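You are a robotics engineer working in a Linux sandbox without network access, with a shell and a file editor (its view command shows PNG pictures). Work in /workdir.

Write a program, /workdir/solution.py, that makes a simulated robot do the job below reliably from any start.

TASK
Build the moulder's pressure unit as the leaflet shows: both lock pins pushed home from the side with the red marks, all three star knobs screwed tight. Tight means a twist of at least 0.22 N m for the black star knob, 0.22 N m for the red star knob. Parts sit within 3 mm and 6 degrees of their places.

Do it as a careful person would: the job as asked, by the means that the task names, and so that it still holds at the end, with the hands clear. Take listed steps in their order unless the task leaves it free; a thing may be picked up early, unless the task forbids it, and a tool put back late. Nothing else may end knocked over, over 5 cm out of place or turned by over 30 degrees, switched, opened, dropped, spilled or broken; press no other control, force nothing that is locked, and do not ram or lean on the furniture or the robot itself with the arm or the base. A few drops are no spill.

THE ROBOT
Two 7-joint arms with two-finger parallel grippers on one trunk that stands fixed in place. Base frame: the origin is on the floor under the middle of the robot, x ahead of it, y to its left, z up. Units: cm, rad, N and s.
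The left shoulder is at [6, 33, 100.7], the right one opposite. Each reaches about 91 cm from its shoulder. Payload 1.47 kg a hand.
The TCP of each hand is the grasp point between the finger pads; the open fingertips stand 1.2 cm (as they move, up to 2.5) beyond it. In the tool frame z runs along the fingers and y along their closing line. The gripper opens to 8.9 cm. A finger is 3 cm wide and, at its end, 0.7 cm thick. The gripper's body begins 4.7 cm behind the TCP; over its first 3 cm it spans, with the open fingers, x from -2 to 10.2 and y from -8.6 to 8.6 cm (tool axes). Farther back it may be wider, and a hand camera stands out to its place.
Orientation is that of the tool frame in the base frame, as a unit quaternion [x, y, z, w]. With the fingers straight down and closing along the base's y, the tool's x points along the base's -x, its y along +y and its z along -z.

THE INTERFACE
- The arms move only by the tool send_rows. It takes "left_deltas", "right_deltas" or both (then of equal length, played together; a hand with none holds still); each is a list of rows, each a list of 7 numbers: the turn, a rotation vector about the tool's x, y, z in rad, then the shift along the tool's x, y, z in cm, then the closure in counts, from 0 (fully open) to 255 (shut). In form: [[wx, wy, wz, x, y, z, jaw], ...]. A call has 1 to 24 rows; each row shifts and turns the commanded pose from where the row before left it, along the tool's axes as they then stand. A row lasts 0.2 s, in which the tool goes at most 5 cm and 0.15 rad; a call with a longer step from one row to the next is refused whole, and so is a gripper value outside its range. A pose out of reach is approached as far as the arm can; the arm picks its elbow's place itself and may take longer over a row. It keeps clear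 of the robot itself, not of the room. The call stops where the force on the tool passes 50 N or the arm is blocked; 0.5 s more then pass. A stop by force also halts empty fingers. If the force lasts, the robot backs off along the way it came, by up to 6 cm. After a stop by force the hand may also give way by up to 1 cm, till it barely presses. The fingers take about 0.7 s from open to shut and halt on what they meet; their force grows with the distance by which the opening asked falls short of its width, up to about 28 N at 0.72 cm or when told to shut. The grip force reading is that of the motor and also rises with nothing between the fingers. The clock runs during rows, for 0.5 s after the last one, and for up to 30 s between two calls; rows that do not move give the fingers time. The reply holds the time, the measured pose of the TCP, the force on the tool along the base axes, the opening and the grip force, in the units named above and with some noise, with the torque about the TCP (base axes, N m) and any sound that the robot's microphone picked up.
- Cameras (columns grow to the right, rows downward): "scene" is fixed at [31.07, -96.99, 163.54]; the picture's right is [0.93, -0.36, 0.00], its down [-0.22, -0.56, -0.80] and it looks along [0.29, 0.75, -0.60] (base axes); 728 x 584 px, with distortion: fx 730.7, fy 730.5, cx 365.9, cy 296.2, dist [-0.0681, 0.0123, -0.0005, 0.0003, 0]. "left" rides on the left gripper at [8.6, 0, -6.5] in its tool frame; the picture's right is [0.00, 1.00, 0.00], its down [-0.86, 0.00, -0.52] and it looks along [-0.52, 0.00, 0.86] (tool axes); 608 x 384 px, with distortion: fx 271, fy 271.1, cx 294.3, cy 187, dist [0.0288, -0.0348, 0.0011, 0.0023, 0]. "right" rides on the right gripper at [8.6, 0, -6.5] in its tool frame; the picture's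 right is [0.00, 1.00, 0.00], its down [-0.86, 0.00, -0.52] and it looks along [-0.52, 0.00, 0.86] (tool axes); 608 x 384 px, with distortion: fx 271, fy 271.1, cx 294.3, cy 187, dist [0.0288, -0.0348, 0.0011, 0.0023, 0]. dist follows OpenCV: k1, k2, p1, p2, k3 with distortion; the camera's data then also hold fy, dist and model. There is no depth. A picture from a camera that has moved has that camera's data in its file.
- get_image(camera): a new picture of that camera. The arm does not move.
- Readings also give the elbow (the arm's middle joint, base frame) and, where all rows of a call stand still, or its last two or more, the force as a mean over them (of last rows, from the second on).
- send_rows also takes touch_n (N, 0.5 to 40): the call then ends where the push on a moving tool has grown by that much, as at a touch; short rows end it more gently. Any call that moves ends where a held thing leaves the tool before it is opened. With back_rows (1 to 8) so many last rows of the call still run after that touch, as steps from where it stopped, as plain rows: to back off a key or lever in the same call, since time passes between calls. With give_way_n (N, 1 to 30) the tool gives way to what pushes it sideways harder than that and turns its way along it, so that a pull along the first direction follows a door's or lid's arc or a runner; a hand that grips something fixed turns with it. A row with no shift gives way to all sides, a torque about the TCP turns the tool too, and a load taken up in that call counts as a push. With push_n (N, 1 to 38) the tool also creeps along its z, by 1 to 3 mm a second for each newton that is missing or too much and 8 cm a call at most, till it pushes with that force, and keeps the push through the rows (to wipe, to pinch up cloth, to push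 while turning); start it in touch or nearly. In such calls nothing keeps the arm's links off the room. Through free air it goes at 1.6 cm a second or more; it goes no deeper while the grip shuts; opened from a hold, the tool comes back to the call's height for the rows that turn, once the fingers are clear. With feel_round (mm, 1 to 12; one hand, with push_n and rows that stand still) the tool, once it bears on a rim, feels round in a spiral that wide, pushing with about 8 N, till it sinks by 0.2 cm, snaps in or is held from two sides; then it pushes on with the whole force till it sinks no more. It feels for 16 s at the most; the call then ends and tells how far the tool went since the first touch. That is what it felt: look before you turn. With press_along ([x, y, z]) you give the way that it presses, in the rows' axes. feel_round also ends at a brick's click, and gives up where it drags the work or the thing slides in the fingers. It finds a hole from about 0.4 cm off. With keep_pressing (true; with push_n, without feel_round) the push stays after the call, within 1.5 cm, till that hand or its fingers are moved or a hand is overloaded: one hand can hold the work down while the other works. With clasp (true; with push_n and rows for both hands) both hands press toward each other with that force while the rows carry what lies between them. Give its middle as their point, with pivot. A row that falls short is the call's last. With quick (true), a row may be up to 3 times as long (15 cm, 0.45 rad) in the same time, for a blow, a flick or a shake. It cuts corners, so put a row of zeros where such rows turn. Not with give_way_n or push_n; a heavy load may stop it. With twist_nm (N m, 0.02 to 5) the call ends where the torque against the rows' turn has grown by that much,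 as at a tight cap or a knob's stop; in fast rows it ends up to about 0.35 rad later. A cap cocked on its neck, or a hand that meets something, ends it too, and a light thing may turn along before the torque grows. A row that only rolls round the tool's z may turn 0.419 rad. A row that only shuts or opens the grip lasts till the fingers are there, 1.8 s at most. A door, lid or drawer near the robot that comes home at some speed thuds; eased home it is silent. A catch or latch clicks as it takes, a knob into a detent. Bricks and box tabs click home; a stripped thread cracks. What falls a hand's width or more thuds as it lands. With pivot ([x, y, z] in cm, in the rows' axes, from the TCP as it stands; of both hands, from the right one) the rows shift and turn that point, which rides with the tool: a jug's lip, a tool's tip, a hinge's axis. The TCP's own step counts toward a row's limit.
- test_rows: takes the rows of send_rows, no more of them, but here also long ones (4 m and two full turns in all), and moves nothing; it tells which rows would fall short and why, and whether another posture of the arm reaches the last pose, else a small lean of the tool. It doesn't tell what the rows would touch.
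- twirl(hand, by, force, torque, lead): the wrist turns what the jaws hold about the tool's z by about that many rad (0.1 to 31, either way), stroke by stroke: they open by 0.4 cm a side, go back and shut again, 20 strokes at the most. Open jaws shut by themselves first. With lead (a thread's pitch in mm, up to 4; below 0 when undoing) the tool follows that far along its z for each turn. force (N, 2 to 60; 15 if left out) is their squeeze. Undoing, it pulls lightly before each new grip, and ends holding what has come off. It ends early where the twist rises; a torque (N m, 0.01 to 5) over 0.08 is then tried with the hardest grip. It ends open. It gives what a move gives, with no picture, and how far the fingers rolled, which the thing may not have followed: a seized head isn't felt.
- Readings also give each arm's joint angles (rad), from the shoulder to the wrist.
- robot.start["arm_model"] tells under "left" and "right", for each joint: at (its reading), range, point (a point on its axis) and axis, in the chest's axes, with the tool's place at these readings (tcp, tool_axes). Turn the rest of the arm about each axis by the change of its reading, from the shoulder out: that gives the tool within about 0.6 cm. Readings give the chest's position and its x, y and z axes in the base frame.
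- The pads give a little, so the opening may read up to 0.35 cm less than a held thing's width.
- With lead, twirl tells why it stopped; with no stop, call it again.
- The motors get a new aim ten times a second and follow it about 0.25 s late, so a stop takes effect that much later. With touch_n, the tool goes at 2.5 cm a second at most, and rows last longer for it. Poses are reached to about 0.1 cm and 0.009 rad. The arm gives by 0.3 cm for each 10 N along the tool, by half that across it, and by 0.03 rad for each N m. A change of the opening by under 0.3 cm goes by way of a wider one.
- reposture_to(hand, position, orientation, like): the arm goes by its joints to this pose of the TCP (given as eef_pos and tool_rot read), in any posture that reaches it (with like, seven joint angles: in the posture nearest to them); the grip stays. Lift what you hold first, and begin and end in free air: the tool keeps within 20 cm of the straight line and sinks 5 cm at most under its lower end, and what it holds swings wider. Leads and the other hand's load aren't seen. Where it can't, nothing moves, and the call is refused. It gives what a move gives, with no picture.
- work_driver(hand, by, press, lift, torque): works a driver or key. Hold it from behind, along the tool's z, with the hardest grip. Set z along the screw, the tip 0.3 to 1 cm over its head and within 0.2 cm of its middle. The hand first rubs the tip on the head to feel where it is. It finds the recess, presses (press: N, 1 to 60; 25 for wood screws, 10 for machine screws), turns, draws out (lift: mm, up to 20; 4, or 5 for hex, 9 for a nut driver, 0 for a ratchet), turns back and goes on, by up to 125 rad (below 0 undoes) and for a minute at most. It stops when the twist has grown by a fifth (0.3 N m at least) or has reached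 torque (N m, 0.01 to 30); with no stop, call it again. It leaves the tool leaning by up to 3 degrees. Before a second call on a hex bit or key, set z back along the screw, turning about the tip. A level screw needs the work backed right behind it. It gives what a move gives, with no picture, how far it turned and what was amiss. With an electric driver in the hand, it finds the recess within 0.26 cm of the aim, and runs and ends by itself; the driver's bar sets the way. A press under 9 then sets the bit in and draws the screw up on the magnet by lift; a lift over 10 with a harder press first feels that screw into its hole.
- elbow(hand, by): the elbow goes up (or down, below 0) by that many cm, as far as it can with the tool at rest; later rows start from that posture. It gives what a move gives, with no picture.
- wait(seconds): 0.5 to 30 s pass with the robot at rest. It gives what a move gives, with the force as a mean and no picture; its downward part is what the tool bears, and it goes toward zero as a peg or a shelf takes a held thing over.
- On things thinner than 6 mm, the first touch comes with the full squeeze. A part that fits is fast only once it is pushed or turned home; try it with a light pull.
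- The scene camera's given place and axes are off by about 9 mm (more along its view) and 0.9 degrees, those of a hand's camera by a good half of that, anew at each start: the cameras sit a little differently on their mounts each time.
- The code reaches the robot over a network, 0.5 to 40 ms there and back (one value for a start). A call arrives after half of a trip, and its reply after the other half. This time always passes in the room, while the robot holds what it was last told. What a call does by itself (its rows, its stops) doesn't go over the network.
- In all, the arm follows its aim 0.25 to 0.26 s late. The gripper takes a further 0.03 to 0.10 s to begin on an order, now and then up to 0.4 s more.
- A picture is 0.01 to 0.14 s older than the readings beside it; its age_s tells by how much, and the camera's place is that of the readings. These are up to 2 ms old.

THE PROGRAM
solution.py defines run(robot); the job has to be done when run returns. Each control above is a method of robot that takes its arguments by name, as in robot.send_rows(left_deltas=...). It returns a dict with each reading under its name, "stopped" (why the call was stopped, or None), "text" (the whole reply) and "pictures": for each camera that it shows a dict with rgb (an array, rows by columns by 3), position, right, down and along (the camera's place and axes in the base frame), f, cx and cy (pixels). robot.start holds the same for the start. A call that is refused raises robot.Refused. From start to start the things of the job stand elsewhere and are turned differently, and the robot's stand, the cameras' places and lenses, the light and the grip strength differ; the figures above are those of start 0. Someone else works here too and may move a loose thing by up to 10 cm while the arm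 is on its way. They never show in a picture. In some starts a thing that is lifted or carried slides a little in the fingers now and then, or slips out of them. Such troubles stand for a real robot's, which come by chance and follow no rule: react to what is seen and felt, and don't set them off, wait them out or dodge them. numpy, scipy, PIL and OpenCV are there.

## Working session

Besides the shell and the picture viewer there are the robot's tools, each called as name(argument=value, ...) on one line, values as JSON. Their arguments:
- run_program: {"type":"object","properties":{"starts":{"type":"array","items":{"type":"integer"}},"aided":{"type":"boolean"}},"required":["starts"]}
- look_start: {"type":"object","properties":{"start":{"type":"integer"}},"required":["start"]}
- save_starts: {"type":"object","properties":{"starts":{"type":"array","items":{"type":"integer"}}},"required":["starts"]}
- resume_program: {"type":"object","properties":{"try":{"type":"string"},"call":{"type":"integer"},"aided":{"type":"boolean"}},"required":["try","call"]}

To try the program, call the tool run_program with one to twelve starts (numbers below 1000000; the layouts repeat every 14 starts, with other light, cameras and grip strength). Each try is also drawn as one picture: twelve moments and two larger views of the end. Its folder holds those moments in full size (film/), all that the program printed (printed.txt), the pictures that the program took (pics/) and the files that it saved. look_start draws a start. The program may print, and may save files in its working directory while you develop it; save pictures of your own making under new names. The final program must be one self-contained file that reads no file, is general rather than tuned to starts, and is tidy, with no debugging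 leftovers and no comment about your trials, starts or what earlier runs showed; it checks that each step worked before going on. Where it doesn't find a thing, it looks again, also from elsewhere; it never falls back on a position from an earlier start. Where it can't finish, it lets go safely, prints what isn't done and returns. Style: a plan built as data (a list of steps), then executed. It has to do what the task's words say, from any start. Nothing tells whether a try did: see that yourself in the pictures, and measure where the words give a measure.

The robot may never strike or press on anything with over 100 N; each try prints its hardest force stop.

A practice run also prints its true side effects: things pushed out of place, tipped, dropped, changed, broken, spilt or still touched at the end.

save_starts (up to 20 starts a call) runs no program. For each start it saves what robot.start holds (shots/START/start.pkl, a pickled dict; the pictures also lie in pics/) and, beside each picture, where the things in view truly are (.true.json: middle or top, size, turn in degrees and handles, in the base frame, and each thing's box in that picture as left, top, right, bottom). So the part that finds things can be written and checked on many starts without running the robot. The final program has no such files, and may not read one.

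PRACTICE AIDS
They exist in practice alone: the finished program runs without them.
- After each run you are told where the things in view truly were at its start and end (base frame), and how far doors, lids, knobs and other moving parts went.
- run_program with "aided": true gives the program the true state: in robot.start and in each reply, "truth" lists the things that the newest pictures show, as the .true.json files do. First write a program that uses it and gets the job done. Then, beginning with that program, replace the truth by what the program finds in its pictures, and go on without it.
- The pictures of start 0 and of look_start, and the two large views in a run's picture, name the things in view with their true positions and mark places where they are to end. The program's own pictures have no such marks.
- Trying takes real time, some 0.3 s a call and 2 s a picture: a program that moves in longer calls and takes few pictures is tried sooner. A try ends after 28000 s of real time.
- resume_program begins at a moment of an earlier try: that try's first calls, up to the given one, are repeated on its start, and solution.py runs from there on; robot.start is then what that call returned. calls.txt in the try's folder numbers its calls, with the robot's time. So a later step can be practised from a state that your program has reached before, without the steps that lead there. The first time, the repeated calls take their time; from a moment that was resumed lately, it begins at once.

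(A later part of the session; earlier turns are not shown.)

```bash
cd /workdir; cat src/c_parts*
```

```text
# ---------------------------------------------------------------- the parts (cm, origin under their middle)

TABLE_TOP, BOARD_TOP = 74.0, 75.0
SEATED = 0.28
BED_TOP, SOCKET_TOP, SOCKET_FACE, SOCKET_X, PIN_HEIGHT = 1.3, 4.0, 1.75, 10.0, 2.65
DOWEL_X, DOWEL_Y, DOWEL_TOP = 5.95, 4.5, 2.8
SHOULDER, UPRIGHT_TOP = 7.5, 10.5
PLATE_HEIGHT, BOSS_TOP, PLATE_TOP = 2.9, 3.55, 8.4
PIN_HEAD, PIN_LENGTH = 1.23, 5.4
SLEEVE_LENGTH, BAR_THICKNESS, WASHER_THICKNESS = 2.28, 1.0, 0.5
KNOB_HUB, KNOB_TOP, KNOB_LEAD_IN, KNOB_THREAD, PITCH = 1.35, 2.6, 0.75, 0.75, 0.125
UPRIGHT_STANDS, PIN_CRADLES, WASHER_PEGS = ((19, -10), (25.5, -10)), ((31.5, -8), (36.5, -8)), ((20, 11), (26.5, 11))


def board_shape():
    s = Shape(1.5).paint("blue").box((80, 33), -1, 0, trust=(0, 0, 1))
    for (x, y), side in itertools.product(UPRIGHT_STANDS, (-1, 1)):
        s.solid((0.45, 3.8), 0, 1.0, (x + 1.28 * side, y)).solid((3.0, 0.45), 0, 1.0, (x, y + 1.68 * side))
    for spot in PIN_CRADLES:
        s.solid((1.3, 3.0), 0, 1.05, spot)
    for spot in WASHER_PEGS:
        s.solid((1.6, 1.6), 0, 0.7, spot, True).solid((0.6, 0.6), 0, 1.3, spot, True)
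    for x in (-6.0, 6.0):
        s.solid((0.8, 4.0), 0, 1.0, (x, 12))
    return s


def pad_shape():
    return Shape(0.5).paint("beige").box((9.97, 15.05), 0, 1.48, trust=(0, 0, 1.5))


def bed_shape():
    s = pad_shape().paint("grey").solid((24, 14.97), 0, BED_TOP)
    for side in (-1, 1):
        corners = [(5 * side, -7.485), (12 * side, -7.485), (12 * side, 7.485), (5 * side, 7.485)]
        for a, b in zip(corners, corners[1:]):
            s.line((*a, BED_TOP), (*b, BED_TOP), 0.4)
        s.paint("red").box((3.42, 1.79), 1.0, 1.34, (9.52 * side, -6.14), (0, 0, 1.5))
        s.paint(None).box((2.69, 2 * SOCKET_FACE), BED_TOP, SOCKET_TOP, (SOCKET_X * side, 0), (0.3, 0.5, 0.5))
        for y in (-DOWEL_Y, DOWEL_Y):
            s.cylinder(0.68, BED_TOP, DOWEL_TOP, (DOWEL_X * side, y), (0, 0.5, 0))
    return s


def upright_shape():
    s = Shape().paint("slate").box((1.8, 2.6), 0, SHOULDER, trust=(0.3, 1, 1))
    hole, across = Shape().ring(0.66, -1.3).ring(0.66, 1.3), shift(z=PIN_HEIGHT - BED_TOP) @ turn(X, 90)
    s.edge(apply(across, hole.edge_points), hole.edge_ways @ across[:3, :3].T, 0.8)
    return s.paint("steel").cylinder(0.8, SHOULDER, UPRIGHT_TOP, trust=(0, 0.7, 0.3))


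def pin_shape():
    s = Shape(0.25).paint("orange").cylinder(1.4, 0, PIN_HEAD, trust=(1, 1, 1))
    return s.paint("steel").cylinder(0.56, PIN_HEAD, PIN_LENGTH - 0.1, trust=(0, 0.7, 0.3))


def guide_shape():
    s = Shape().paint("green").box((1.6, 13), 0, 2.18)
    for y, z in itertools.product((-DOWEL_Y, DOWEL_Y), (0, 2.18)):
        s.ring(0.82, z, (0, y))
    return s


def plate_shape():
    s = Shape().paint("white").box((13.6, 11), 0.66, 1.75, trust=(1, 1, 1)).box((10.3, 11), 0, 0.66, trust=(0.5, 0.5, 0))
    s.paint(None).cylinder(4.5, 1.7, 1.84, trust=(0, 0, 1)).cylinder(2.37, 1.75, BOSS_TOP, trust=(0, 0.7, 0.5))
    return s.cylinder(0.75, BOSS_TOP, PLATE_TOP, trust=(0, 0.7, 0.3))


def sleeve_shape():
    s = Shape(0.25).paint("brass").cylinder(1.8, 0, SLEEVE_LENGTH, trust=(0.8, 1, 0.8))
    return s.ring(0.84, 0, trust=0.5).ring(0.84, SLEEVE_LENGTH, trust=0.5)


def bar_shape():
    s = Shape(0.5).paint("silver").box((24, 3.23), 0, BAR_THICKNESS)
    for x, z in itertools.product((-SOCKET_X, 0, SOCKET_X), (0, BAR_THICKNESS)):
        s.ring(0.88, z, (x, 0), 1.3)
    return s


def washer_shape():
    return Shape(0.25).paint("white").cylinder(2.6, 0, WASHER_THICKNESS).ring(0.87, 0).ring(0.87, WASHER_THICKNESS)


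def knob_shape(colour):
    s = Shape(0.25).paint(colour).solid((3.4, 3.4), KNOB_HUB, KNOB_TOP, is_round=True)
    for lobe in range(7):
        s.cylinder(0.9, KNOB_HUB, KNOB_TOP, 1.69 * heading(lobe * 360 / 7)[:2], (0, 0.5, 0))
    s.ring(4.3, KNOB_TOP, lobes=7, depth=0.42).ring(4.3, KNOB_HUB, trust=0.6, lobes=7, depth=0.42)
    s.cylinder(2.0, 0, KNOB_HUB, trust=(0.7, 0.7, 0)).ring(1.3, 0, trust=1.5)
    return s.paint("steel").cylinder(1.6, KNOB_TOP - 0.1, 2.75, trust=(0, 0, 1.5))


@dataclass(eq=False)
class Kind:
    """A kind of thing.

    rests: the ways it can lie, the handiest first, as (tilt, lift above the ground, yaws till it looks alike).
    alike: the turns after which it serves the same. holders: its poses in the board's holders.
    spins, slides: turns about its axis and shifts to try when its edges are matched.
    leans: how it may be set down on an edge.
    """
    name: str
    shape: Shape
    count: int
    rests: list
    alike: np.ndarray
    holders: tuple = ()
    spins: tuple = (0,)
    slides: tuple = ()
    leans: tuple = (0,)

    def __post_init__(self):
        self.colour = self.shape.colours[0]
        self.skin = self.shape.skin(0.6 if self.shape.radius < 20 else 4.0)
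        self.round = len(self.alike) > 4

    def nearest_like(self, T, other):
        """Of the poses that serve as well as T, the one nearest to the other."""
        poses = T @ self.alike
        best = poses[np.einsum("nij,ij->n", poses[:, :3, :3], other[:3, :3]).argmax()]
        return frame(best[:3, 3], best[:3, 2], other[:3, 1]) if self.round else best

    def misfit(self, T, other):
        """How far apart (cm, degrees) two poses of it are in effect."""
        middle = pose(self.shape.middle * Z)
        return gap(self.nearest_like(T, other) @ middle, other @ middle)

    def righted(self, poses):
        """The poses, the right way up if the thing is the same on both sides."""
        over = (poses[:, 2, 2] < 0) & (len(self.shape.centres) == 1)
        return np.where(over[:, None, None], poses @ shift(z=self.shape.high[2]) @ OVER, poses)

    def lying(self, rest):
        """Its pose at rest on the ground, over the origin."""
        tilt, lift, _ = rest
        return moved(tilt, -apply(tilt, self.shape.centres[0]) * [1, 1, 0] + (lift - apply(tilt, self.skin)[:, 2].min()) * Z)


def turns(count, over=None):
    """So many even turns about z; and as many upside down, for a thing of a given height."""
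    upright = np.array([turn(Z, 360 * k / count) for k in range(count)])
    return upright if over is None else np.vstack([upright, upright @ shift(z=over) @ OVER])


FLAT, OVER = np.eye(4), turn(Y, 180)
KNOB_RESTS = [(FLAT, 0, 1), (turn(Y, 51), 0.15, 360), (turn(Y, 90), 0, 360), (OVER, 0, 1)]
BOARD = Kind("board", board_shape(), 1, [(FLAT, 0, 180)], turns(1))
PAD = Kind("pad", pad_shape(), 1, [(FLAT, 0, 180)], turns(2))
BED = Kind("bed", bed_shape(), 1, [(FLAT, 0, 360)], turns(1))
UPRIGHT = Kind("upright", upright_shape(), 2, [(FLAT, 0, 180), (turn(Y, 90), 0, 360), (turn(X, 90), 0, 360)], turns(2),
               tuple(shift(*spot) for spot in UPRIGHT_STANDS))
PIN = Kind("lock pin", pin_shape(), 2, [(turn(Y, 96), 0, 360), (FLAT, 0, 1)], turns(24),
           tuple(shift(x, y - 3.27, 1.3) @ turn(X, -90) for x, y in PIN_CRADLES))
GUIDE = Kind("side guide", guide_shape(), 2, [(FLAT, 0, 180), (turn(X, 90), 0, 180), (turn(Y, 90), 0, 180)], turns(2, 2.18),
             slides=tuple(np.outer(np.arange(-4, 4.1, 0.8), Y)))
PLATE = Kind("pressure plate", plate_shape(), 1, [(FLAT, 0, 180)], turns(2))
SLEEVE = Kind("gap sleeve", sleeve_shape(), 1, [(FLAT, 0, 1), (turn(Y, 90), 0, 180)], turns(24, SLEEVE_LENGTH))
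BAR = Kind("bridge bar", bar_shape(), 1, [(FLAT, 0, 180)], turns(2), (shift(0, 12, 1.0),),
           slides=tuple(np.outer(np.arange(-8, 8.1, 0.8), X)), leans=(0, 14, -14))
WASHER = Kind("washer", washer_shape(), 2, [(FLAT, 0, 1)], turns(24), tuple(shift(*spot, 0.7) for spot in WASHER_PEGS))
BLACK_KNOB = Kind("black star knob", knob_shape("black"), 2, KNOB_RESTS, turns(24), spins=(0, 17, 34))
RED_KNOB = Kind("red star knob", knob_shape("red"), 1, KNOB_RESTS, turns(24), spins=(0, 17, 34))
PARTS = (PLATE, BAR, GUIDE, UPRIGHT, PIN, RED_KNOB, BLACK_KNOB, WASHER, SLEEVE)


@dataclass(eq=False)
class Seat:
    """A place for a kind of part on a host. It goes in by depth along a way, and is let go so far short of home,
    leaning so many degrees about its x."""
    kind: Kind
    host: Kind
    home: np.ndarray
    depth: float
    short: float = 0.0
    way: np.ndarray = field(default_factory=lambda: -Z)
    lean: float = 0.0

    @property
    def let_go(self):
        rise = self.kind.shape.high[1] * abs(np.sin(np.radians(self.lean)))
        return moved(self.home @ turn(X, self.lean), -(self.short + rise) * self.way)

    @property
    def stays(self):
        """How far out the part stays when it is let go: it drops home unless the way is level."""
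        return 0.0 if self.way[2] else self.short

    def drawn_out(self, out):
        return moved(self.home, -out * self.way)

    def standing_out(self, T):
        """How far a part at pose T on the host stands out of the seat; None if it is not in line with it."""
        out = (self.home - self.kind.nearest_like(T, self.home))[:3, 3] @ self.way
        distance, angle = self.kind.misfit(T, self.drawn_out(out))
        return out if distance < SEATED and angle < max(5, 15 / self.kind.shape.radius) else None
```

```bash
cd /workdir; cat src/e_vision*
```

```text
# ---------------------------------------------------------------- seeing

CAMERA = frame((8.6, 0, -6.46), (-0.516, 0, 0.8565), (-1, 0, 0))

# Bounds of log(red / green), log(blue / green) and log(brightness), with the board scaled to BOARD_RGB.
BOARD_RGB = np.array([73.0, 100.0, 135.0])
COLOURS = {
    "blue": [(-0.36, -0.23), (0.24, 0.34), (4.0, 5.0)],
    "beige": [(-0.01, 0.06), (-0.11, -0.06), (5.0, 5.4)],
    "grey": [(-0.08, 0.0), (0.01, 0.08), (4.4, 4.95)],
    "white": [(-0.05, 0.03), (-0.03, 0.03), (5.2, 6.0)],
    "silver": [(-0.13, -0.01), (0.03, 0.16), (4.75, 5.5)],
    "slate": [(-0.2, 0.03), (-0.03, 0.2), (3.9, 5.5)],
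    "steel": [(-0.08, 0.06), (-0.08, 0.07), (4.2, 6.0)],
    "black": [(-0.12, 0.08), (-0.06, 0.14), (2.0, 4.45)],
    "green": [(-1.5, -0.35), (-0.8, -0.15), (3.0, 5.2)],
    "red": [(0.5, 2.0), (-0.25, 0.2), (3.4, 5.1)],
    "orange": [(0.38, 0.7), (-1.6, -0.42), (3.9, 5.1)],
    "brass": [(-0.15, 0.38), (-2.0, -0.47), (3.0, 5.4)],
}


class Body:
    """A thing with a pose, in the room or on the body or hand that carries it."""

    def __init__(self, kind, local, parent=None):
        self.kind, self.local, self.parent = kind, local, parent

    def pose_in(self, view=None):
        return self.local if self.parent is None else self.parent.pose_in(view) @ self.local

    def rides_on(self, other):
        return self is other or isinstance(self.parent, Body) and self.parent.rides_on(other)

    def attach(self, parent):
        place = self.pose_in()
        self.parent, self.local = parent, place if parent is None else inverse(parent.pose_in()) @ place

    def slack(self, degrees, cm, about=None):
        """How far the pose may be off: turns about and shifts along the axes of a frame (else the room's)."""
        place = self.pose_in()
        T = inverse(place) @ (pose(place[:3, 3]) if about is None else about)
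        R = T[:3, :3]
        return np.block([[R, np.zeros((3, 3))], [skew(T[:3, 3]) @ R, R]]) * np.r_[np.radians(degrees), cm]


def joined(*slacks):
    return np.linalg.cholesky(sum(slack @ slack.T for slack in slacks) + 1e-12 * np.eye(6))


def passing(shape, T, eye, ways):
    """The rays from eye that come near a shape at pose T."""
    offset = apply(T, shape.middle) - eye
    return np.flatnonzero(offset @ offset - (ways @ offset) ** 2 < (shape.radius + 0.2) ** 2)


class View:
    """A picture from a hand's camera, with the lens's distortion taken out."""

    def __init__(self, picture, arm):
        self.arm = arm
        axes = Rotation.from_matrix(np.column_stack([picture["right"], picture["down"], picture["along"]])).as_matrix()
        self.tool = pose(arm.tool[:3, 3], axes @ CAMERA[:3, :3].T)
        self.focal = np.array([picture["f"], picture.get("fy", picture["f"])])
        self.centre = np.array([picture["cx"], picture["cy"]])
        self.size = np.array(picture["rgb"].shape[1::-1])
        matrix = np.vstack([np.column_stack([np.diag(self.focal), self.centre]), Z])
        maps = cv2.initUndistortRectifyMap(matrix, np.array(picture.get("dist", np.zeros(5)), float), None, matrix,
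                                           tuple(map(int, self.size)), cv2.CV_32FC1)
        smooth = cv2.GaussianBlur(picture["rgb"].astype(np.float32), (0, 0), 0.6)
        self.image = np.maximum(cv2.remap(smooth, *maps, cv2.INTER_LANCZOS4, borderMode=cv2.BORDER_REPLICATE), 0)
        self.images = [self.image]
        self.fingers = finger_shape(arm.opening)
        self.maps = {}
        coarse = self.image[::4, ::4].reshape(-1, 3)
        bluish = coarse[(coarse[:, 2] > 1.3 * coarse[:, 0]) & (coarse[:, 2] > 1.12 * coarse[:, 1]) & (coarse[:, 2] > 60)]
        if len(bluish) > 0.08 * len(coarse):
            arm.board_colours.append(np.median(bluish, axis=0))

    @property
    def camera(self):
        return self.arm.camera.pose_in(self)

    def against(self, other):
        """This view with only those edges that the other shows at the same pixels: the edges of what is in the hand."""
        view = copy.copy(self)
        view.images = [self.image, other.image]
        return view

    def project(self, points, border=0):
        """Pixels and depths of points (n, 3) in the room, and which of them lie in the picture."""
        back = inverse(self.camera)
        seen = back[:3, :3] @ points.T + back[:3, 3:]
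        column, row = pixels = seen[:2] / np.maximum(seen[2], 0.1) * self.focal[:, None] + self.centre[:, None]
        inside = (np.minimum(column, row) >= border) & (column <= self.size[0] - 1 - border) & (row <= self.size[1] - 1 - border)
        return pixels.T, seen[2], inside & (seen[2] > 2)

    def likeness(self, colour):
        """For each pixel, from 0 to 1: how well it has the colour."""
        if not self.maps:
            gain = BOARD_RGB / np.median(self.arm.board_colours or [BOARD_RGB], axis=0)
            red, green, blue = cv2.split(np.log(self.image * gain.astype(np.float32) + 8))
            self.maps[None] = red - green, blue - green, (red + green + blue) / 3
        if colour not in self.maps:
            self.maps[colour] = np.exp(-sum(((np.clip(value, *bounds) - value) / soft) ** 2 for value, bounds, soft
                                            in zip(self.maps[None], COLOURS[colour], (0.04, 0.04, 0.15))))
        return self.maps[colour]

    def meet(self, targets, bodies, own=None):
        """Where the ray to each target (1) first meets the fingers or the bodies, or infinity."""
        eye = self.camera[:3, 3]
        first, ways = np.full(len(targets), np.inf), unit(targets - eye)
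        things = [(self.fingers, self.tool, 0.1)] + [(b.kind.shape, b.pose_in(self), -0.03 if b is own else 0.06) for b in bodies]
        for shape, T, grow in things:
            near = passing(shape, T, eye, ways)
            if len(near):
                back = inverse(T)
                first[near] = np.minimum(first[near], shape.entry(apply(back, eye), apply(back, targets[near]), grow).min(0))
        return first

    def depths(self, bodies):
        """For every fourth pixel: the depth of the fingers or the bodies."""
        grid = np.stack(np.meshgrid(*[np.arange(1.5, n + 1.5, 4) for n in self.size]), -1)
        flat = (grid.reshape(-1, 2) - self.centre) / self.focal
        return self.meet(apply(self.camera, np.column_stack([flat, np.ones(len(flat))])), bodies).reshape(grid.shape[:2])

    def edges(self, body, bodies):
        """The body's edges that show: points in the room, pixels, normals in the picture, trust, and the
        change of each edge's place (pixels along its normal) with a shift of its point."""
        T, camera = body.pose_in(self), self.camera
        points, ways, trust = body.kind.shape.edges_from(apply(inverse(T), camera[:3, 3]))
        points, ways = apply(T, points), ways @ T[:3, :3].T
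        pixels, depth, keep = self.project(points, 5)
        keep[keep] = self.meet(points[keep], {body, *bodies}, body) > 1
        pixels, depth = pixels[keep], depth[keep]
        flow = (camera[:3, :2] * self.focal - camera[:3, 2:3] * (pixels - self.centre)[:, None]) / depth[:, None, None]
        normals = unit(np.einsum("ni,nij->nj", ways[keep], flow))[:, ::-1] * [-1, 1]
        return points[keep], pixels, normals, trust[keep], np.einsum("nij,nj->ni", flow, normals)

    def stray_edges(self, bodies):
        """For each pixel: its edge's strength times the cosine and sine of twice its normal's angle; weakened where
        the bodies have an edge."""
        dx, dy = (cv2.Sobel(self.image, cv2.CV_32F, *order, scale=1 / 8) for order in ((1, 0), (0, 1)))
        field = np.dstack([(dx * dx - dy * dy).sum(2), 2 * (dx * dy).sum(2)])
        size, weight = np.sqrt(np.linalg.norm(field, axis=2)), np.ones(field.shape[:2], np.float32)
        for body in bodies:
            _, pixels, normals, _, _ = self.edges(body, bodies)
            strokes = pixels[:, None] + 6 * body.kind.shape.spacing * normals[:, None, ::-1] * [[1, -1], [-1, 1]]
            cv2.polylines(weight, np.rint(strokes).astype(np.int32), False, 0.1, 4)
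        return field * (weight / (size * (size + 12) + 1e-6))[..., None]

    def contrast(self, pixels, normals, reach):
        """The strength of edges across each normal, every half pixel out to reach on both sides."""
        steps = np.arange(-reach - 1, reach + 1.1, 0.5)
        line = pixels[:, None] + steps[:, None] * normals[:, None]
        along = (normals[:, ::-1] * [1, -1])[:, None]
        colours = np.array([[cv2.remap(image, (line + k * along).astype(np.float32), None, cv2.INTER_CUBIC, borderMode=cv2.BORDER_REPLICATE)
                             for k in (-1, 0, 1)] for image in self.images]).mean(1)
        return np.linalg.norm(colours[:, :, 2:] - colours[:, :, :-2], axis=-1).min(0)


def nearest_edges(contrast, reach):
    """Offset (pixels) and strength of the likeliest edge in each row of contrast."""
    steps = np.arange(-reach, reach + 0.1, 0.5)
    before, here, after = contrast[:, :-2], contrast[:, 1:-1], contrast[:, 2:]
    merit = (here >= after) * (here > before) * np.sqrt(here) * np.exp(-(steps / reach) ** 2)
    pick = np.arange(len(merit)), merit.argmax(1)
    offsets = steps[pick[1]] + 0.25 * (before[pick] - after[pick]) / np.minimum(before[pick] - 2 * here[pick] + after[pick], -1e-6)
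    found = merit.max(1) > 0
    return np.where(found, offsets, reach), here[pick] * found


def best_jump(J, trust, contrast, reach, state):
    """The step, tried at random, that brings the most edges onto contrast."""
    merit = ndimage.gaussian_filter1d(contrast / (contrast + 20), 1.0, axis=1)
    merit -= merit.mean(1, keepdims=True)
    merit[:, [0, -1]] = 0
    spread = np.linalg.cholesky(np.linalg.inv(np.eye(len(state)) + 8 * J.T @ J / (len(J) * reach ** 2)))
    random, best = np.random.default_rng(0), np.zeros(len(state))
    for size in (1.0, 0.7, 0.4, 0.2):
        trials = best + size * random.normal(size=(300, len(state))) @ spread.T
        trials[0] = best
        columns = np.clip(np.rint(2 * (trials @ J.T + reach) + 1).astype(int), 0, merit.shape[1] - 1)
        best = trials[np.argmax(merit[np.arange(len(J)), columns] @ trust - 0.5 * ((trials + state) ** 2).sum(1))]
    return best


def fit(views, seen, slacks, bodies=(), jumps=(), reaches=(3, 2, 1.5, 1.5)):
    """Move the bodies (or cameras) in slacks till the edges of the seen bodies lie on those in the views."""
    expected, state = [body.local for body in slacks], np.zeros(6 * len(slacks))
    for stage, reach in enumerate((*jumps, *reaches)):
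        rows, trusts, contrasts = [], [], []
        for view, body in itertools.product(views, seen):
            points, pixels, normals, trust, gradient = view.edges(body, bodies)
            if len(points) < 5:
                continue
            J = np.zeros((len(points), len(state)))
            for k, (free, slack) in enumerate(slacks.items()):
                sign = body.rides_on(free) - (free is view.arm.camera)
                if sign:
                    T = free.pose_in(view)
                    local = gradient @ T[:3, :3]
                    J[:, 6 * k:6 * k + 6] = sign * np.hstack([np.cross(apply(inverse(T), points), local), local]) @ slack
            rows.append(J)
            trusts.append(trust)
            contrasts.append(view.contrast(pixels, normals, reach))
        if not rows:
            return
        J, trust, contrast = np.vstack(rows), np.concatenate(trusts), np.vstack(contrasts)
        if stage < len(jumps):
            state += best_jump(J, trust, contrast, reach, state)
        else:
            offsets, strength = nearest_edges(contrast, reach)
            weights = trust ** 2 * np.clip((strength - 3) / 15, 0, 1) / (1 + (offsets / (0.6 * reach)) ** 2) ** 2
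            state += np.linalg.solve(J.T @ (J * weights[:, None]) + np.eye(len(state)), J.T @ (weights * offsets) - state)
        for k, (free, slack) in enumerate(slacks.items()):
            free.local = expected[k] @ nudge(slack @ state[6 * k:6 * k + 6])


def edge_support(views, seen, bodies):
    """The share of the seen bodies' edges that the views confirm, and how many edges they show."""
    confirmed = shown = 0.0
    for view, body in itertools.product(views, seen):
        _, pixels, normals, trust, _ = view.edges(body, bodies)
        if len(trust) >= 5:
            offsets, strength = nearest_edges(view.contrast(pixels, normals, 2), 2)
            confirmed += trust ** 2 @ (np.clip(strength / 12, 0, 1) * np.exp(-offsets ** 2))
            shown += trust @ trust
    return confirmed / max(shown, 8), shown


def spread_out(points, count):
    """So many of the points, each as far as can be from those before it."""
    picked, apart = [], np.linalg.norm(points - points.mean(0), axis=1)
    for _ in range(count):
        picked.append(points[apart.argmax()])
        distance = np.linalg.norm(points - picked[-1], axis=1)
        apart = distance if len(picked) == 1 else np.minimum(apart, distance)
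    return np.array(picked)


class Template:
    """What a shape shows from each of many sides: points inside it with their colours, and points on its edges."""

    def __init__(self, shape):
        random, count = np.random.default_rng(0), np.arange(120)
        heights = 1 - (count + 0.5) / 60
        self.sides = np.array([np.sqrt(1 - z ** 2) * heading(137.5 * k) + z * Z for k, z in zip(count, heights)])
        self.colours = list(dict.fromkeys(filter(None, shape.colours)))
        paints = np.array([self.colours.index(colour) if colour else -1 for colour in shape.colours])
        solids = random.choice(len(paints), 400, p=unit(np.sqrt(shape.halves.prod(1))) ** 2 / 2 + 0.5 / len(paints))
        cores = shape.centres[solids] + np.maximum(shape.halves[solids] - 0.2, 0.05) * random.uniform(-1, 1, (400, 3))
        cores = cores[shape.distance(cores) < -np.minimum(0.15, 0.5 * shape.halves[solids].min(1))]
        rows = []
        for side in self.sides:
            eye = shape.middle + 30 * side
            paint = paints[shape.entry(eye, cores).argmin(0)]
            odds = (paint >= 0) / np.sqrt(np.bincount(paint + 1)[paint + 1])
            inner = random.choice(len(cores), 24, p=odds / odds.sum())
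            points, ways, trust = shape.edges_from(eye)
            odds = np.cumsum(trust ** 2 * ~shape.hides(eye, points, -0.03))
            rim = np.searchsorted(odds, (np.arange(32) + 0.5) / 32 * odds[-1])
            rows.append((cores[inner], paint[inner], points[rim], points[rim] + 0.2 * ways[rim]))
        self.inner, self.paint, self.rim, self.beside = map(np.array, zip(*rows))


@functools.cache
def template_of(kind):
    return Template(kind.shape)


class Sights:
    """Views, with what the known bodies hide and explain in them."""

    def __init__(self, views, bodies):
        self.views, self.bodies = views, bodies
        self.depths = {view: view.depths(bodies) for view in views}
        self.stray_edges = functools.cache(lambda view: view.stray_edges(bodies))

    def find(self, view, points):
        """Rows, columns and pixels of points (..., 3) in a view, and which of them show."""
        pixels, depth, shown = view.project(points.reshape(-1, 3))
        column, row = ((pixels.T + 0.5) * shown).astype(int)
        shown &= depth < np.minimum(self.depths[view][row // 4, column // 4] + 0.1, 45)
        return [values.reshape(points.shape[:-1] + values.shape[1:]) for values in (row, column, pixels, shown)]

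    def mean(self, points, picture):
        """For each point: the mean of picture(view) over the views in which it shows."""
        total, count = np.zeros((2, len(points)))
        for view in self.views:
            row, column, _, shown = self.find(view, points)
            total += shown * picture(view)[row, column]
            count += shown
        return total / np.maximum(count, 1)

    def sides(self, kind, poses):
        """For each view: the poses that it has in sight, and from which side it sees each."""
        middles = poses[:, :3] @ np.r_[kind.shape.middle, 1]
        for view in self.views:
            near = np.flatnonzero(view.project(middles, -8 * kind.shape.radius)[2])
            towards = np.einsum("nij,ni->nj", poses[near, :3, :3], view.camera[:3, 3] - middles[near])
            yield view, near, (towards @ template_of(kind).sides.T).argmax(1)

    def colours(self, kind, poses, most=24, least=12):
        """How well the colours agree with a thing at each of the poses, up to 1; judged by so many of its points."""
        template, (total, count) = template_of(kind), np.zeros((2, len(poses)))
        for view, near, side in self.sides(kind, poses):
            row, column, _, shown = self.find(view, apply_each(poses[near], template.inner[side, :most]))
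            likeness = np.array([view.likeness(colour) for colour in template.colours])
            total[near] += (shown * likeness[template.paint[side, :most], row, column]).sum(1)
            count[near] += shown.sum(1)
        return total / np.maximum(count, least)

    def edges(self, kind, poses, blur):
        """How well the edges that nothing known explains, blurred so much, agree with a thing at each of the poses."""
        template, (total, count) = template_of(kind), np.zeros((2, len(poses)))
        for view, near, side in self.sides(kind, poses):
            row, column, pixels, shown = self.find(view, apply_each(poses[near], template.rim[side]))
            beside = view.project(apply_each(poses[near], template.beside[side]).reshape(-1, 3))[0]
            dx, dy = np.moveaxis(beside.reshape(pixels.shape) - pixels, -1, 0)
            field = np.hypot(1, blur) * cv2.GaussianBlur(self.stray_edges(view), (0, 0), blur)[row, column]
            along = (field[..., 0] * (dy * dy - dx * dx) - field[..., 1] * 2 * dx * dy) / (dx * dx + dy * dy + 0.05)
            total[near] += (shown * along.clip(-0.1, 0.7)).sum(1)
            count[near] += shown.sum(1)
        return np.maximum(total, 0) / (count + 16)

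    def clutter(self, view):
        """For each pixel: how many unexplained edges lie round it."""
        return cv2.GaussianBlur(np.linalg.norm(cv2.GaussianBlur(self.stray_edges(view), (0, 0), 1.5), axis=2), (0, 0), 7)
```

```bash
cd /workdir; cat src/h_job*
```

```text
# ---------------------------------------------------------------- the work

SURVEY_Y = {"left": (42, 14), "right": (-30, -6)}
SNUG, TIGHT = 0.12, 0.32
KNOB_OPEN, KNOB_LIGHT = 5.4, 3.95
TRIES = 5
PECKS = [(0, 0), (0, 0), *(radius * heading(angle)[:2] for radius in (0.15, 0.3) for angle in (0, 180, 60, 240, 120, 300))]


class Job:
    def __init__(self, robot):
        link = Link(robot)
        self.arms = [Arm(link, side) for side in ("left", "right")]
        self.scene = Scene()
        self.planner = Planner(self.scene)
        self.seated, self.last_seen = {}, {}

    # Getting about

    def nearest_first(self, point):
        return sorted(self.arms, key=lambda arm: np.linalg.norm(arm.shoulder - point))

    def go(self, arm, target):
        distance, angle = gap(arm.aim, target)
        if np.linalg.norm((target - arm.aim)[:2, 3]) > 2.5 or distance > 6 or angle > 15:
            (top, _), *stages = self.planner.route(arm, target)
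            if gap(arm.aim, top)[0] > 0.1:
                arm.move(top, pace=1.5)
            for stage in stages:
                arm.swing(*stage)
        if max(gap(arm.aim, target)) > 0.02 and arm.creep(target, pace=1.0):
            raise Trouble(f"the {arm.side} hand met something on its way")

    def park(self, arm):
        if gap(arm.aim, arm.rest)[0] > 3:
            self.go(arm, arm.rest)

    def travel(self, arm, target):
        for other in self.arms:
            if other is not arm:
                self.park(other)
        self.go(arm, target)

    # Looking

    def view_from(self, arm, tool):
        self.travel(arm, tool)
        return arm.look()

    def survey(self, arm):
        """Views of the arm's half of the table."""
        outer, inner = SURVEY_Y[arm.side]
        arm.set_opening(FULL_OPENING)
        for x, y, tilt in ((57, outer, 35), (57, inner, 35), (68, inner, 45), (68, outer, 45)):
            lean = leaning((0, 0, 0), 0, tilt)
            yield self.view_from(arm, moved(lean, (x, y, 107) - (lean @ CAMERA)[:3, 3]))

    def views_of(self, arm, point, count):
        """Views of a point from different sides."""
        for tool in self.planner.viewpoints(arm, point)[:count]:
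            yield self.view_from(arm, tool)

    def take_stock(self):
        """Find the bed, how the cameras sit, the board and the parts."""
        scene, overview, close, pad = self.scene, [], [], None
        scene.bodies.clear()
        for arm in self.arms:
            arm.camera.local = CAMERA
            overview += self.survey(arm)
            pad = pad or scene.find_pad(overview)
            close += self.views_of(arm, pad.local[:3, 3] + BED_TOP * Z, 4)
        scene.bodies.append(scene.calibrate(overview + close, pad))
        scene.find_board(overview)
        scene.add_parts(overview)

    def lose(self, part):
        self.scene.bodies.remove(part)
        self.seated = {seat: other for seat, other in self.seated.items() if other is not part}
        self.last_seen[part.kind] = part.pose_in()

    def look_for(self, seat):
        """Find a missing part: round where it was last seen, then all over the table. It may be in its seat."""
        kind, host = seat.kind, self.scene.one(seat.host)
        last = self.last_seen.get(kind, host.pose_in())
        spot = np.r_[last[:2, 3], BOARD_TOP + 1]
        arms = self.nearest_first(spot)
        arms[0].set_opening(FULL_OPENING)
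        expected = [host.pose_in() @ seat.drawn_out(out) for out in np.arange(0, seat.depth, 0.8)]
        expected += [self.scene.board.local @ T for T in kind.holders]
        views, found, rating = [], None, 0
        for more in (self.views_of(arms[0], spot, 3), *map(self.survey, arms)):
            views += more
            self.scene.keep_up(views)
            found, rating = self.scene.search(kind, views, expected, favour=0)
            if LIKELY < rating < SURE:
                views += self.views_of(self.nearest_first(found.local[:3, 3])[0], apply(found.local, kind.shape.middle), 3)
                found, rating = self.scene.search(kind, views, [found.local], favour=0)
            if rating > CREDIBLE:
                break
        if rating < LIKELY:
            raise Trouble(f"a {kind.name} is nowhere to be seen")
        self.scene.bodies.append(found)
        out = seat.standing_out(inverse(host.pose_in()) @ found.local)
        if out is not None and out < seat.stays + SEATED:
            self.seated[seat] = found
            found.attach(host)

    def refind(self, part, view):
        """Fit a lying part to a close view; it may have been moved."""
        self.lose(part)
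        found, rating = self.scene.search(part.kind, [view], [part.local], near=part.local[:3, 3], rounds=1)
        if rating < CREDIBLE:
            raise Trouble(f"the {part.kind.name} is not where it was")
        part.local = found.local
        self.scene.keep_up([view])
        self.scene.bodies.append(part)

    def sight_unit(self, arm):
        view = arm.look()
        if self.scene.track_unit(view) < 0.3:
            self.scene.find_unit(list(self.views_of(arm, self.scene.one(BED).local[:3, 3], 3)))
            raise Trouble("the unit had to be found anew")
        return view

    def inspect(self, arm, seat, out):
        """Measure from pictures how far the part in a seat, thought to stand out by so much, does so."""
        part, measured = self.seated[seat], None
        part.local = expected = part.kind.nearest_like(seat.drawn_out(out), part.local)
        point = apply(part.pose_in(), part.kind.shape.centres[0])
        others = sorted(self.planner.viewpoints(arm, point), key=lambda tool: -self.scene.showing(part, (tool @ CAMERA)[:3, 3]))
        here = [arm.aim] if gap(arm.aim, part.pose_in())[0] < 18 else []
        for tool in here + others[:3]:
            self.travel(arm, tool)
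            view = self.sight_unit(arm)
            part.local = expected
            found = seat.standing_out(part.local) if self.scene.track_placed(view, part, seat) > 0.4 else None
            part.local = expected = part.kind.nearest_like(expected, part.local)
            measured = measured if found is None else found
            if found is not None and abs(found - out) < SEATED:
                self.scene.track_unit(view)
                return found
        if measured is None:
            self.lose(part)
            raise Trouble(f"the {part.kind.name} is not seen in its place")
        part.local = moved(expected, (out - measured) * seat.way)
        return measured

    # Handling

    def approach(self, carry):
        """Bring the fingers to a part; returns the tool pose aimed at, or None if things lie otherwise than planned."""
        arm, part, kind, planned = carry.arm, carry.part, carry.part.kind, carry.part.local
        arm.set_opening(carry.grips.width + carry.grips.gap)
        view = self.view_from(arm, backed(planned @ carry.grip, STAND_OFF))
        if self.scene.showing(part, view.camera[:3, 3]) > 0.4:
            self.refind(part, view)
        distance, angle = kind.misfit(part.local, planned)
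        target = kind.nearest_like(part.local, planned) @ carry.grip
        if distance > 0.6 or angle > 8 or self.planner.room([target, backed(target, 3)], arm.opening, part) < -0.2:
            return None
        arm.creep(backed(target, 3), pace=1.0) or arm.creep(backed(target, 2), target)
        if gap(arm.tool, target)[0] > 0.35:
            raise Trouble(f"the fingers met something by the {kind.name}")
        return target

    def pick(self, carry):
        """Take hold of a part; returns False if things lie otherwise than planned."""
        arm, part, target = carry.arm, carry.part, self.approach(carry)
        if target is None:
            return False
        arm.set_opening(0)
        if abs(arm.opening - carry.grips.width) > 0.4:
            self.lose(part)
            raise Trouble(f"the fingers missed the {part.kind.name}")
        slid = (inverse(arm.tool) @ target)[:3, 3] * [1, 0, 1]
        part.parent, part.local = arm, moved(inverse(target) @ part.local, slid)
        arm.held, arm.held_width = part, arm.opening
        return True

    def check_hold(self, arm):
        if abs(arm.opening - arm.held_width) > 0.5:
            raise Trouble(f"the {arm.held.kind.name} slipped from the fingers")

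    def line_up(self, arm, seat, goal, doubtful):
        """Hold the part before its seat, and correct the goal from pictures till they agree with it."""
        part = arm.held
        for _ in range(5):
            ready = moved(goal, -(seat.depth - seat.short + 1.2) * self.scene.locate(seat)[1])
            high, low = ((self.planner.raised(arm, ready, rise) or [ready])[0] for rise in (6, 2))
            above = self.view_from(arm, high)
            self.go(arm, low)
            self.check_hold(arm)
            view = arm.look() if seat.host is BOARD else self.sight_unit(arm)
            self.scene.track_held(view.against(above), part, doubtful)
            home = part.kind.nearest_like(self.scene.locate(seat)[0], goal @ part.local)
            distance, angle = gap(goal @ part.local, home)
            goal = home @ inverse(part.local)
            if distance < 0.3 and angle < 2:
                return goal
            if distance > 1 or angle > 6:
                goal = self.planner.goal(arm, seat)
            if goal is None:
                break
        raise Trouble(f"the {part.kind.name} cannot be lined up as it is held")

    def press_in(self, arm, seat, goal):
        """Bring the part in by touch; returns whether it went in, and draws it back if not."""
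        way, depth = self.scene.locate(seat)[1], seat.depth - seat.short
        beyond = 0.0 if seat.short else 0.4

        def left():
            return (goal - arm.tool)[:3, 3] @ way

        if not arm.creep(moved(goal, -(depth + 0.5) * way), touch=4):
            arm.creep(moved(goal, -(depth + 0.2) * way), moved(goal, beyond * way), pace=0.25, touch=4)
        if seat.host is not BOARD and left() > 0.2:
            arm.creep(moved(arm.tool, 0.6 * way), pace=0.1, touch=8)
            if 0.2 < left() < depth - 0.5:
                arm.creep(moved(arm.tool, (left() + beyond) * way), pace=0.2, touch=10)
        self.check_hold(arm)
        if seat.host is BOARD or left() < 0.3:
            return True
        arm.move(moved(arm.tool, (left() - depth - 1.2) * way), pace=0.5)
        return False

    def release(self, arm):
        part, arm.held = arm.held, None
        part.attach(None)
        arm.set_opening(arm.held_width + RELEASE_GAP)
        arm.move(backed(arm.aim, 1.5), backed(arm.aim, STAND_OFF), pace=1.5)
        return part

    def deliver(self, arm, seat, goal):
        """Put the part in the hand into a seat and let go."""
        for number, (ahead, aside) in enumerate(PECKS):
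            goal = self.line_up(arm, seat, goal, doubtful=number == 3)
            across = frame((0, 0, 0), self.scene.locate(seat)[1], goal[:3, 1])
            if self.press_in(arm, seat, moved(goal, apply(across, (ahead, aside, 0)))):
                part = self.release(arm)
                if seat.lean:
                    part.local = part.kind.nearest_like(self.scene.board.local @ seat.home, part.local)
                return part
        self.set_aside(arm)
        raise Trouble(f"the {seat.kind.name} does not go in")

    def set_aside(self, arm):
        """Lay what the hand holds on a free spot, or else on what is under it."""
        for stop in itertools.chain.from_iterable(self.planner.free_seats([arm], arm.held)):
            goal = self.planner.goal(arm, stop)
            if goal is not None:
                return self.deliver(arm, stop, goal)
        arm.creep(moved(arm.tool, (TABLE_TOP - arm.tool[2, 3]) * Z), touch=4)
        return self.lose(self.release(arm))

    def take_up(self, carry):
        taken = self.pick(carry)
        if taken:
            carry.arm.move(moved(carry.arm.aim, 2 * Z), pace=0.5)
        return taken

    def drag(self, carry):
        """Draw a part along by one end, and let that end down."""
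        arm, offset = carry.arm, (carry.goal - carry.part.local @ carry.grip)[:3, 3]
        if self.pick(carry):
            arm.creep(moved(arm.tool, 0.2 * Z), moved(arm.tool, 0.2 * Z + offset), touch=8)
            arm.creep(moved(arm.tool, -1.3 * Z), pace=0.2, touch=3)
            self.lose(self.release(arm))

    def shove(self, carry):
        """Push a part along with shut fingers, or draw it along under them."""
        arm, offset = carry.arm, (carry.goal - carry.part.local @ carry.grip)[:3, 3] * [1, 1, 0]
        if self.approach(carry) is not None:
            self.lose(carry.part)
            if carry.grips is pushes():
                arm.creep(moved(arm.tool, offset), touch=6)
                arm.move(moved(arm.tool, -0.5 * unit(offset)))
            elif arm.creep(moved(arm.tool, -1.5 * Z), pace=0.1, touch=3):
                arm.follow(moved(arm.aim, offset), pace=0.25, push_n=5, touch_n=15)
            arm.move(backed(arm.aim, STAND_OFF), pace=1.5)

    def prepare(self, seat):
        """Have a part lie so that one carry brings it to the seat; returns that carry, or None if it is there."""
        kind, scene = seat.kind, self.scene
        for _ in range(10):
            for arm in self.arms:
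                if arm.held:
                    self.set_aside(arm)
            if not scene.loose(kind) or kind in self.last_seen and sum(body.kind is kind for body in scene.bodies) < kind.count:
                self.look_for(seat)
            if seat in self.seated:
                return None
            leg = self.planner.next_leg(self.arms, [*filter(scene.is_on_bed, scene.loose(kind))] or scene.loose(kind), seat)
            if leg.stop is seat:
                return leg.carry
            if leg.carry.grips in (pushes(), presses()):
                self.shove(leg.carry)
            elif leg.stop is None:
                self.drag(leg.carry)
            elif self.take_up(leg.carry):
                self.deliver(leg.carry.arm, leg.stop, leg.carry.goal)
        raise Trouble(f"there is no way to bring the {kind.name} to its place")

    def fetch(self, seat):
        """Get a part for the seat into a hand; returns the arm and its goal, or None if a part is there."""
        for arm in self.arms:
            if arm.held and arm.held.kind is seat.kind and (goal := self.planner.goal(arm, seat)) is not None:
                return arm, goal
        for _ in range(4):
            carry = self.prepare(seat)
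            if carry is None or self.take_up(carry):
                return carry and (carry.arm, carry.goal)
        raise Trouble(f"the {seat.kind.name} does not lie as it seemed to")

    # The steps

    def fit_part(self, seat):
        fetched = None if seat in self.seated else self.fetch(seat)
        if fetched:
            arm, goal = fetched
            part = self.seated[seat] = self.deliver(arm, seat, goal)
            part.attach(self.scene.one(seat.host))
            if self.inspect(arm, seat, seat.stays) > seat.stays + SEATED and seat.kind is not PIN:
                self.lose(part)
                raise Trouble(f"the {part.kind.name} is stuck on its way")

    def push_pin(self, seat, push):
        """Push a pin with shut fingers; returns how far it then stands out by feel. A pin's head sags, so that its
        tip may catch on the far wall: the fingers rise as they push."""
        arm, out = push.arm, max(seat.standing_out(self.seated[seat].local) or 0, 0)
        arm.set_opening(0)
        self.travel(arm, backed(moved(push.goal, -(out + 1) * self.scene.locate(seat)[1]), STAND_OFF))
        self.sight_unit(arm)
        goal, way = self.scene.one(BED).local @ seat.home @ push.grip, self.scene.locate(seat)[1]
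        arm.creep(moved(goal, -(out + 1) * way), pace=1.0)
        if gap(arm.tool, moved(goal, -(out + 1) * way))[0] > 0.35:
            raise Trouble("the fingers met something by the pin")
        for aside in (0, 0.25, -0.25, 0):
            low, high = moved(goal, -(out + 0.3) * way - 0.2 * Z), moved(goal, (0.8 - out) * way + 0.2 * Z + aside * np.cross(way, Z))
            if not arm.creep(low, high, pace=0.15, touch=8) and out > 0.3:
                arm.creep(moved(goal, 0.5 * way), pace=0.15, touch=8)
            out = (goal - arm.tool)[:3, 3] @ way
            arm.move(moved(arm.tool, -0.6 * way))
            if out < 0.35:
                break
        arm.move(backed(arm.aim, STAND_OFF), pace=1.5)
        return max(out - 0.1, 0)

    def lock(self, seat):
        """Put a pin in, and push it with shut fingers till it is seen to be home."""
        self.fit_part(seat)
        pin = self.seated[seat]
        out = seat.standing_out(pin.local)
        if out is None or out < SEATED:
            out = self.inspect(self.nearest_first(pin.pose_in()[:3, 3])[0], seat, 0)
        for _ in range(2):
            if out > SEATED / 2 and (push := self.planner.push(self.arms, pin, seat)):
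                out = self.inspect(push.arm, seat, self.push_pin(seat, push))
        if out > SEATED:
            raise Trouble("the pin is not home")

    def run_down(self, arm, start, thread):
        """Turn a knob with light strokes down so much thread, till it is snug."""
        sunk, advance = 0.0, PITCH * STROKE / (2 * np.pi)
        for _ in range(12):
            arm.set_opening(KNOB_LIGHT)
            snug = arm.roll(STROKE, 0.4, advance, twist_nm=SNUG)
            sunk = min(sunk + advance, thread)
            arm.set_opening(KNOB_OPEN)
            arm.roll_back(moved(start, -sunk * Z))
            if snug:
                return

    def tighten(self, arm):
        """Turn a knob in small steps with a hard grip till it resists enough; returns whether it did."""
        free = arm.twist()
        arm.set_opening(0)
        twist = 0.0
        for _ in range(40):
            arm.roll(0.05 if twist > 0.15 else 0.1, 0.03)
            twist = arm.twist() - free
            if twist > TIGHT:
                break
        arm.set_opening(KNOB_OPEN)
        return twist > TIGHT

    def fasten(self, seat):
        """Put a knob on its stud and screw it tight."""
        self.fit_part(seat)
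        knob = self.seated[seat]
        arm, start = self.planner.over_knob(self.arms, apply(knob.pose_in(), 2 * Z))
        arm.set_opening(KNOB_OPEN)
        self.travel(arm, backed(start, STAND_OFF))
        before = knob.pose_in()
        self.sight_unit(arm)
        start = moved(start, (knob.pose_in() - before)[:3, 3])
        if arm.creep(backed(start, 2.5), pace=1.0) or arm.creep(backed(start, 2.0), start):
            raise Trouble("the fingers met something by the knob")
        self.run_down(arm, start, KNOB_THREAD + min(seat.standing_out(knob.local) or 0, 0))
        tight = self.tighten(arm)
        arm.move(backed(arm.aim, STAND_OFF), pace=1.5)
        if self.inspect(arm, seat, -KNOB_THREAD) > SEATED - KNOB_THREAD or not tight:
            raise Trouble(f"the {knob.kind.name} is not tight")

    def recover(self):
        """After trouble: note what has left the fingers, and draw empty hands back."""
        self.arms[0].link.call("wait", seconds=1.0)
        for arm in self.arms:
            if arm.held and abs(arm.opening - arm.held_width) > 0.5:
                print(f"The {arm.held.kind.name} has left the fingers.")
                self.lose(arm.held)
                arm.held = None
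            if not arm.held and self.planner.room(arm.tool, arm.opening, extra=2.0) < 1:
                arm.set_opening(min(arm.opening + RELEASE_GAP, FULL_OPENING))
                arm.follow(backed(arm.aim, STAND_OFF), pace=1.0)

    def attempt(self, step):
        for number in range(TRIES):
            try:
                if number:
                    self.recover()
                step.action(self, *step.arguments)
                return True
            except Exception as trouble:
                print(f"{step.name}: {trouble}")
        return False

    def withdraw(self):
        for arm in self.arms:
            try:
                self.recover()
                if arm.held:
                    self.set_aside(arm)
                self.park(arm)
            except Trouble as trouble:
                print(f"The {arm.side} hand is not clear: {trouble}")


# ---------------------------------------------------------------- the plan


@dataclass
class Step:
    name: str
    action: object
    arguments: tuple = ()


def steps(name, action, seats):
    return [Step(name if len(seats) == 1 else f"{name} {number + 1}", action, (seat,)) for number, seat in enumerate(seats)]


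ENDS = (SOCKET_X, -SOCKET_X)
STUD_ABOVE_BAR = UPRIGHT_TOP - SHOULDER
PIN_SEATS = [Seat(PIN, BED, shift(x, -SOCKET_FACE - PIN_HEAD, PIN_HEIGHT) @ turn(X, -90), PIN_LENGTH - PIN_HEAD, 1.7, Y) for x in ENDS]
BAR_SEAT = Seat(BAR, BED, shift(z=BED_TOP + SHOULDER), STUD_ABOVE_BAR)
PLAN = [
    Step("look over the table", Job.take_stock),
    Step("lay the bridge bar ready", Job.prepare, (BAR_SEAT,)),
    *steps("stand upright", Job.fit_part, [Seat(UPRIGHT, BED, shift(x, 0, BED_TOP), SOCKET_TOP - BED_TOP) for x in ENDS]),
    *steps("push in lock pin", Job.lock, PIN_SEATS),
    *steps("put on side guide", Job.fit_part, [Seat(GUIDE, BED, shift(x, 0, BED_TOP), DOWEL_TOP - BED_TOP) for x in (DOWEL_X, -DOWEL_X)]),
    *steps("lay in the pressure plate", Job.fit_part, [Seat(PLATE, BED, shift(z=PLATE_HEIGHT), 0.6)]),
    *steps("put on the gap sleeve", Job.fit_part, [Seat(SLEEVE, PLATE, shift(z=BOSS_TOP), PLATE_TOP - BOSS_TOP)]),
    *steps("put on the bridge bar", Job.fit_part, [BAR_SEAT]),
    *steps("put on washer", Job.fit_part,
           [Seat(WASHER, BAR, shift(x, 0, BAR_THICKNESS), STUD_ABOVE_BAR - BAR_THICKNESS, 0.5) for x in ENDS]),
    *steps("screw on black star knob", Job.fasten,
           [Seat(BLACK_KNOB, BAR, shift(x, 0, STUD_ABOVE_BAR - KNOB_LEAD_IN), KNOB_LEAD_IN) for x in ENDS]),
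    *steps("screw on the red star knob", Job.fasten, [Seat(RED_KNOB, BAR, shift(z=BAR_THICKNESS + KNOB_THREAD), KNOB_LEAD_IN)]),
    *steps("check lock pin", Job.lock, PIN_SEATS),
]


def run(robot):
    job = Job(robot)
    for number, step in enumerate(PLAN):
        if not job.attempt(step):
            print("Not done:", "; ".join(later.name for later in PLAN[number:]))
            break
    else:
        print("The pressure unit is built.")
    job.withdraw()
```

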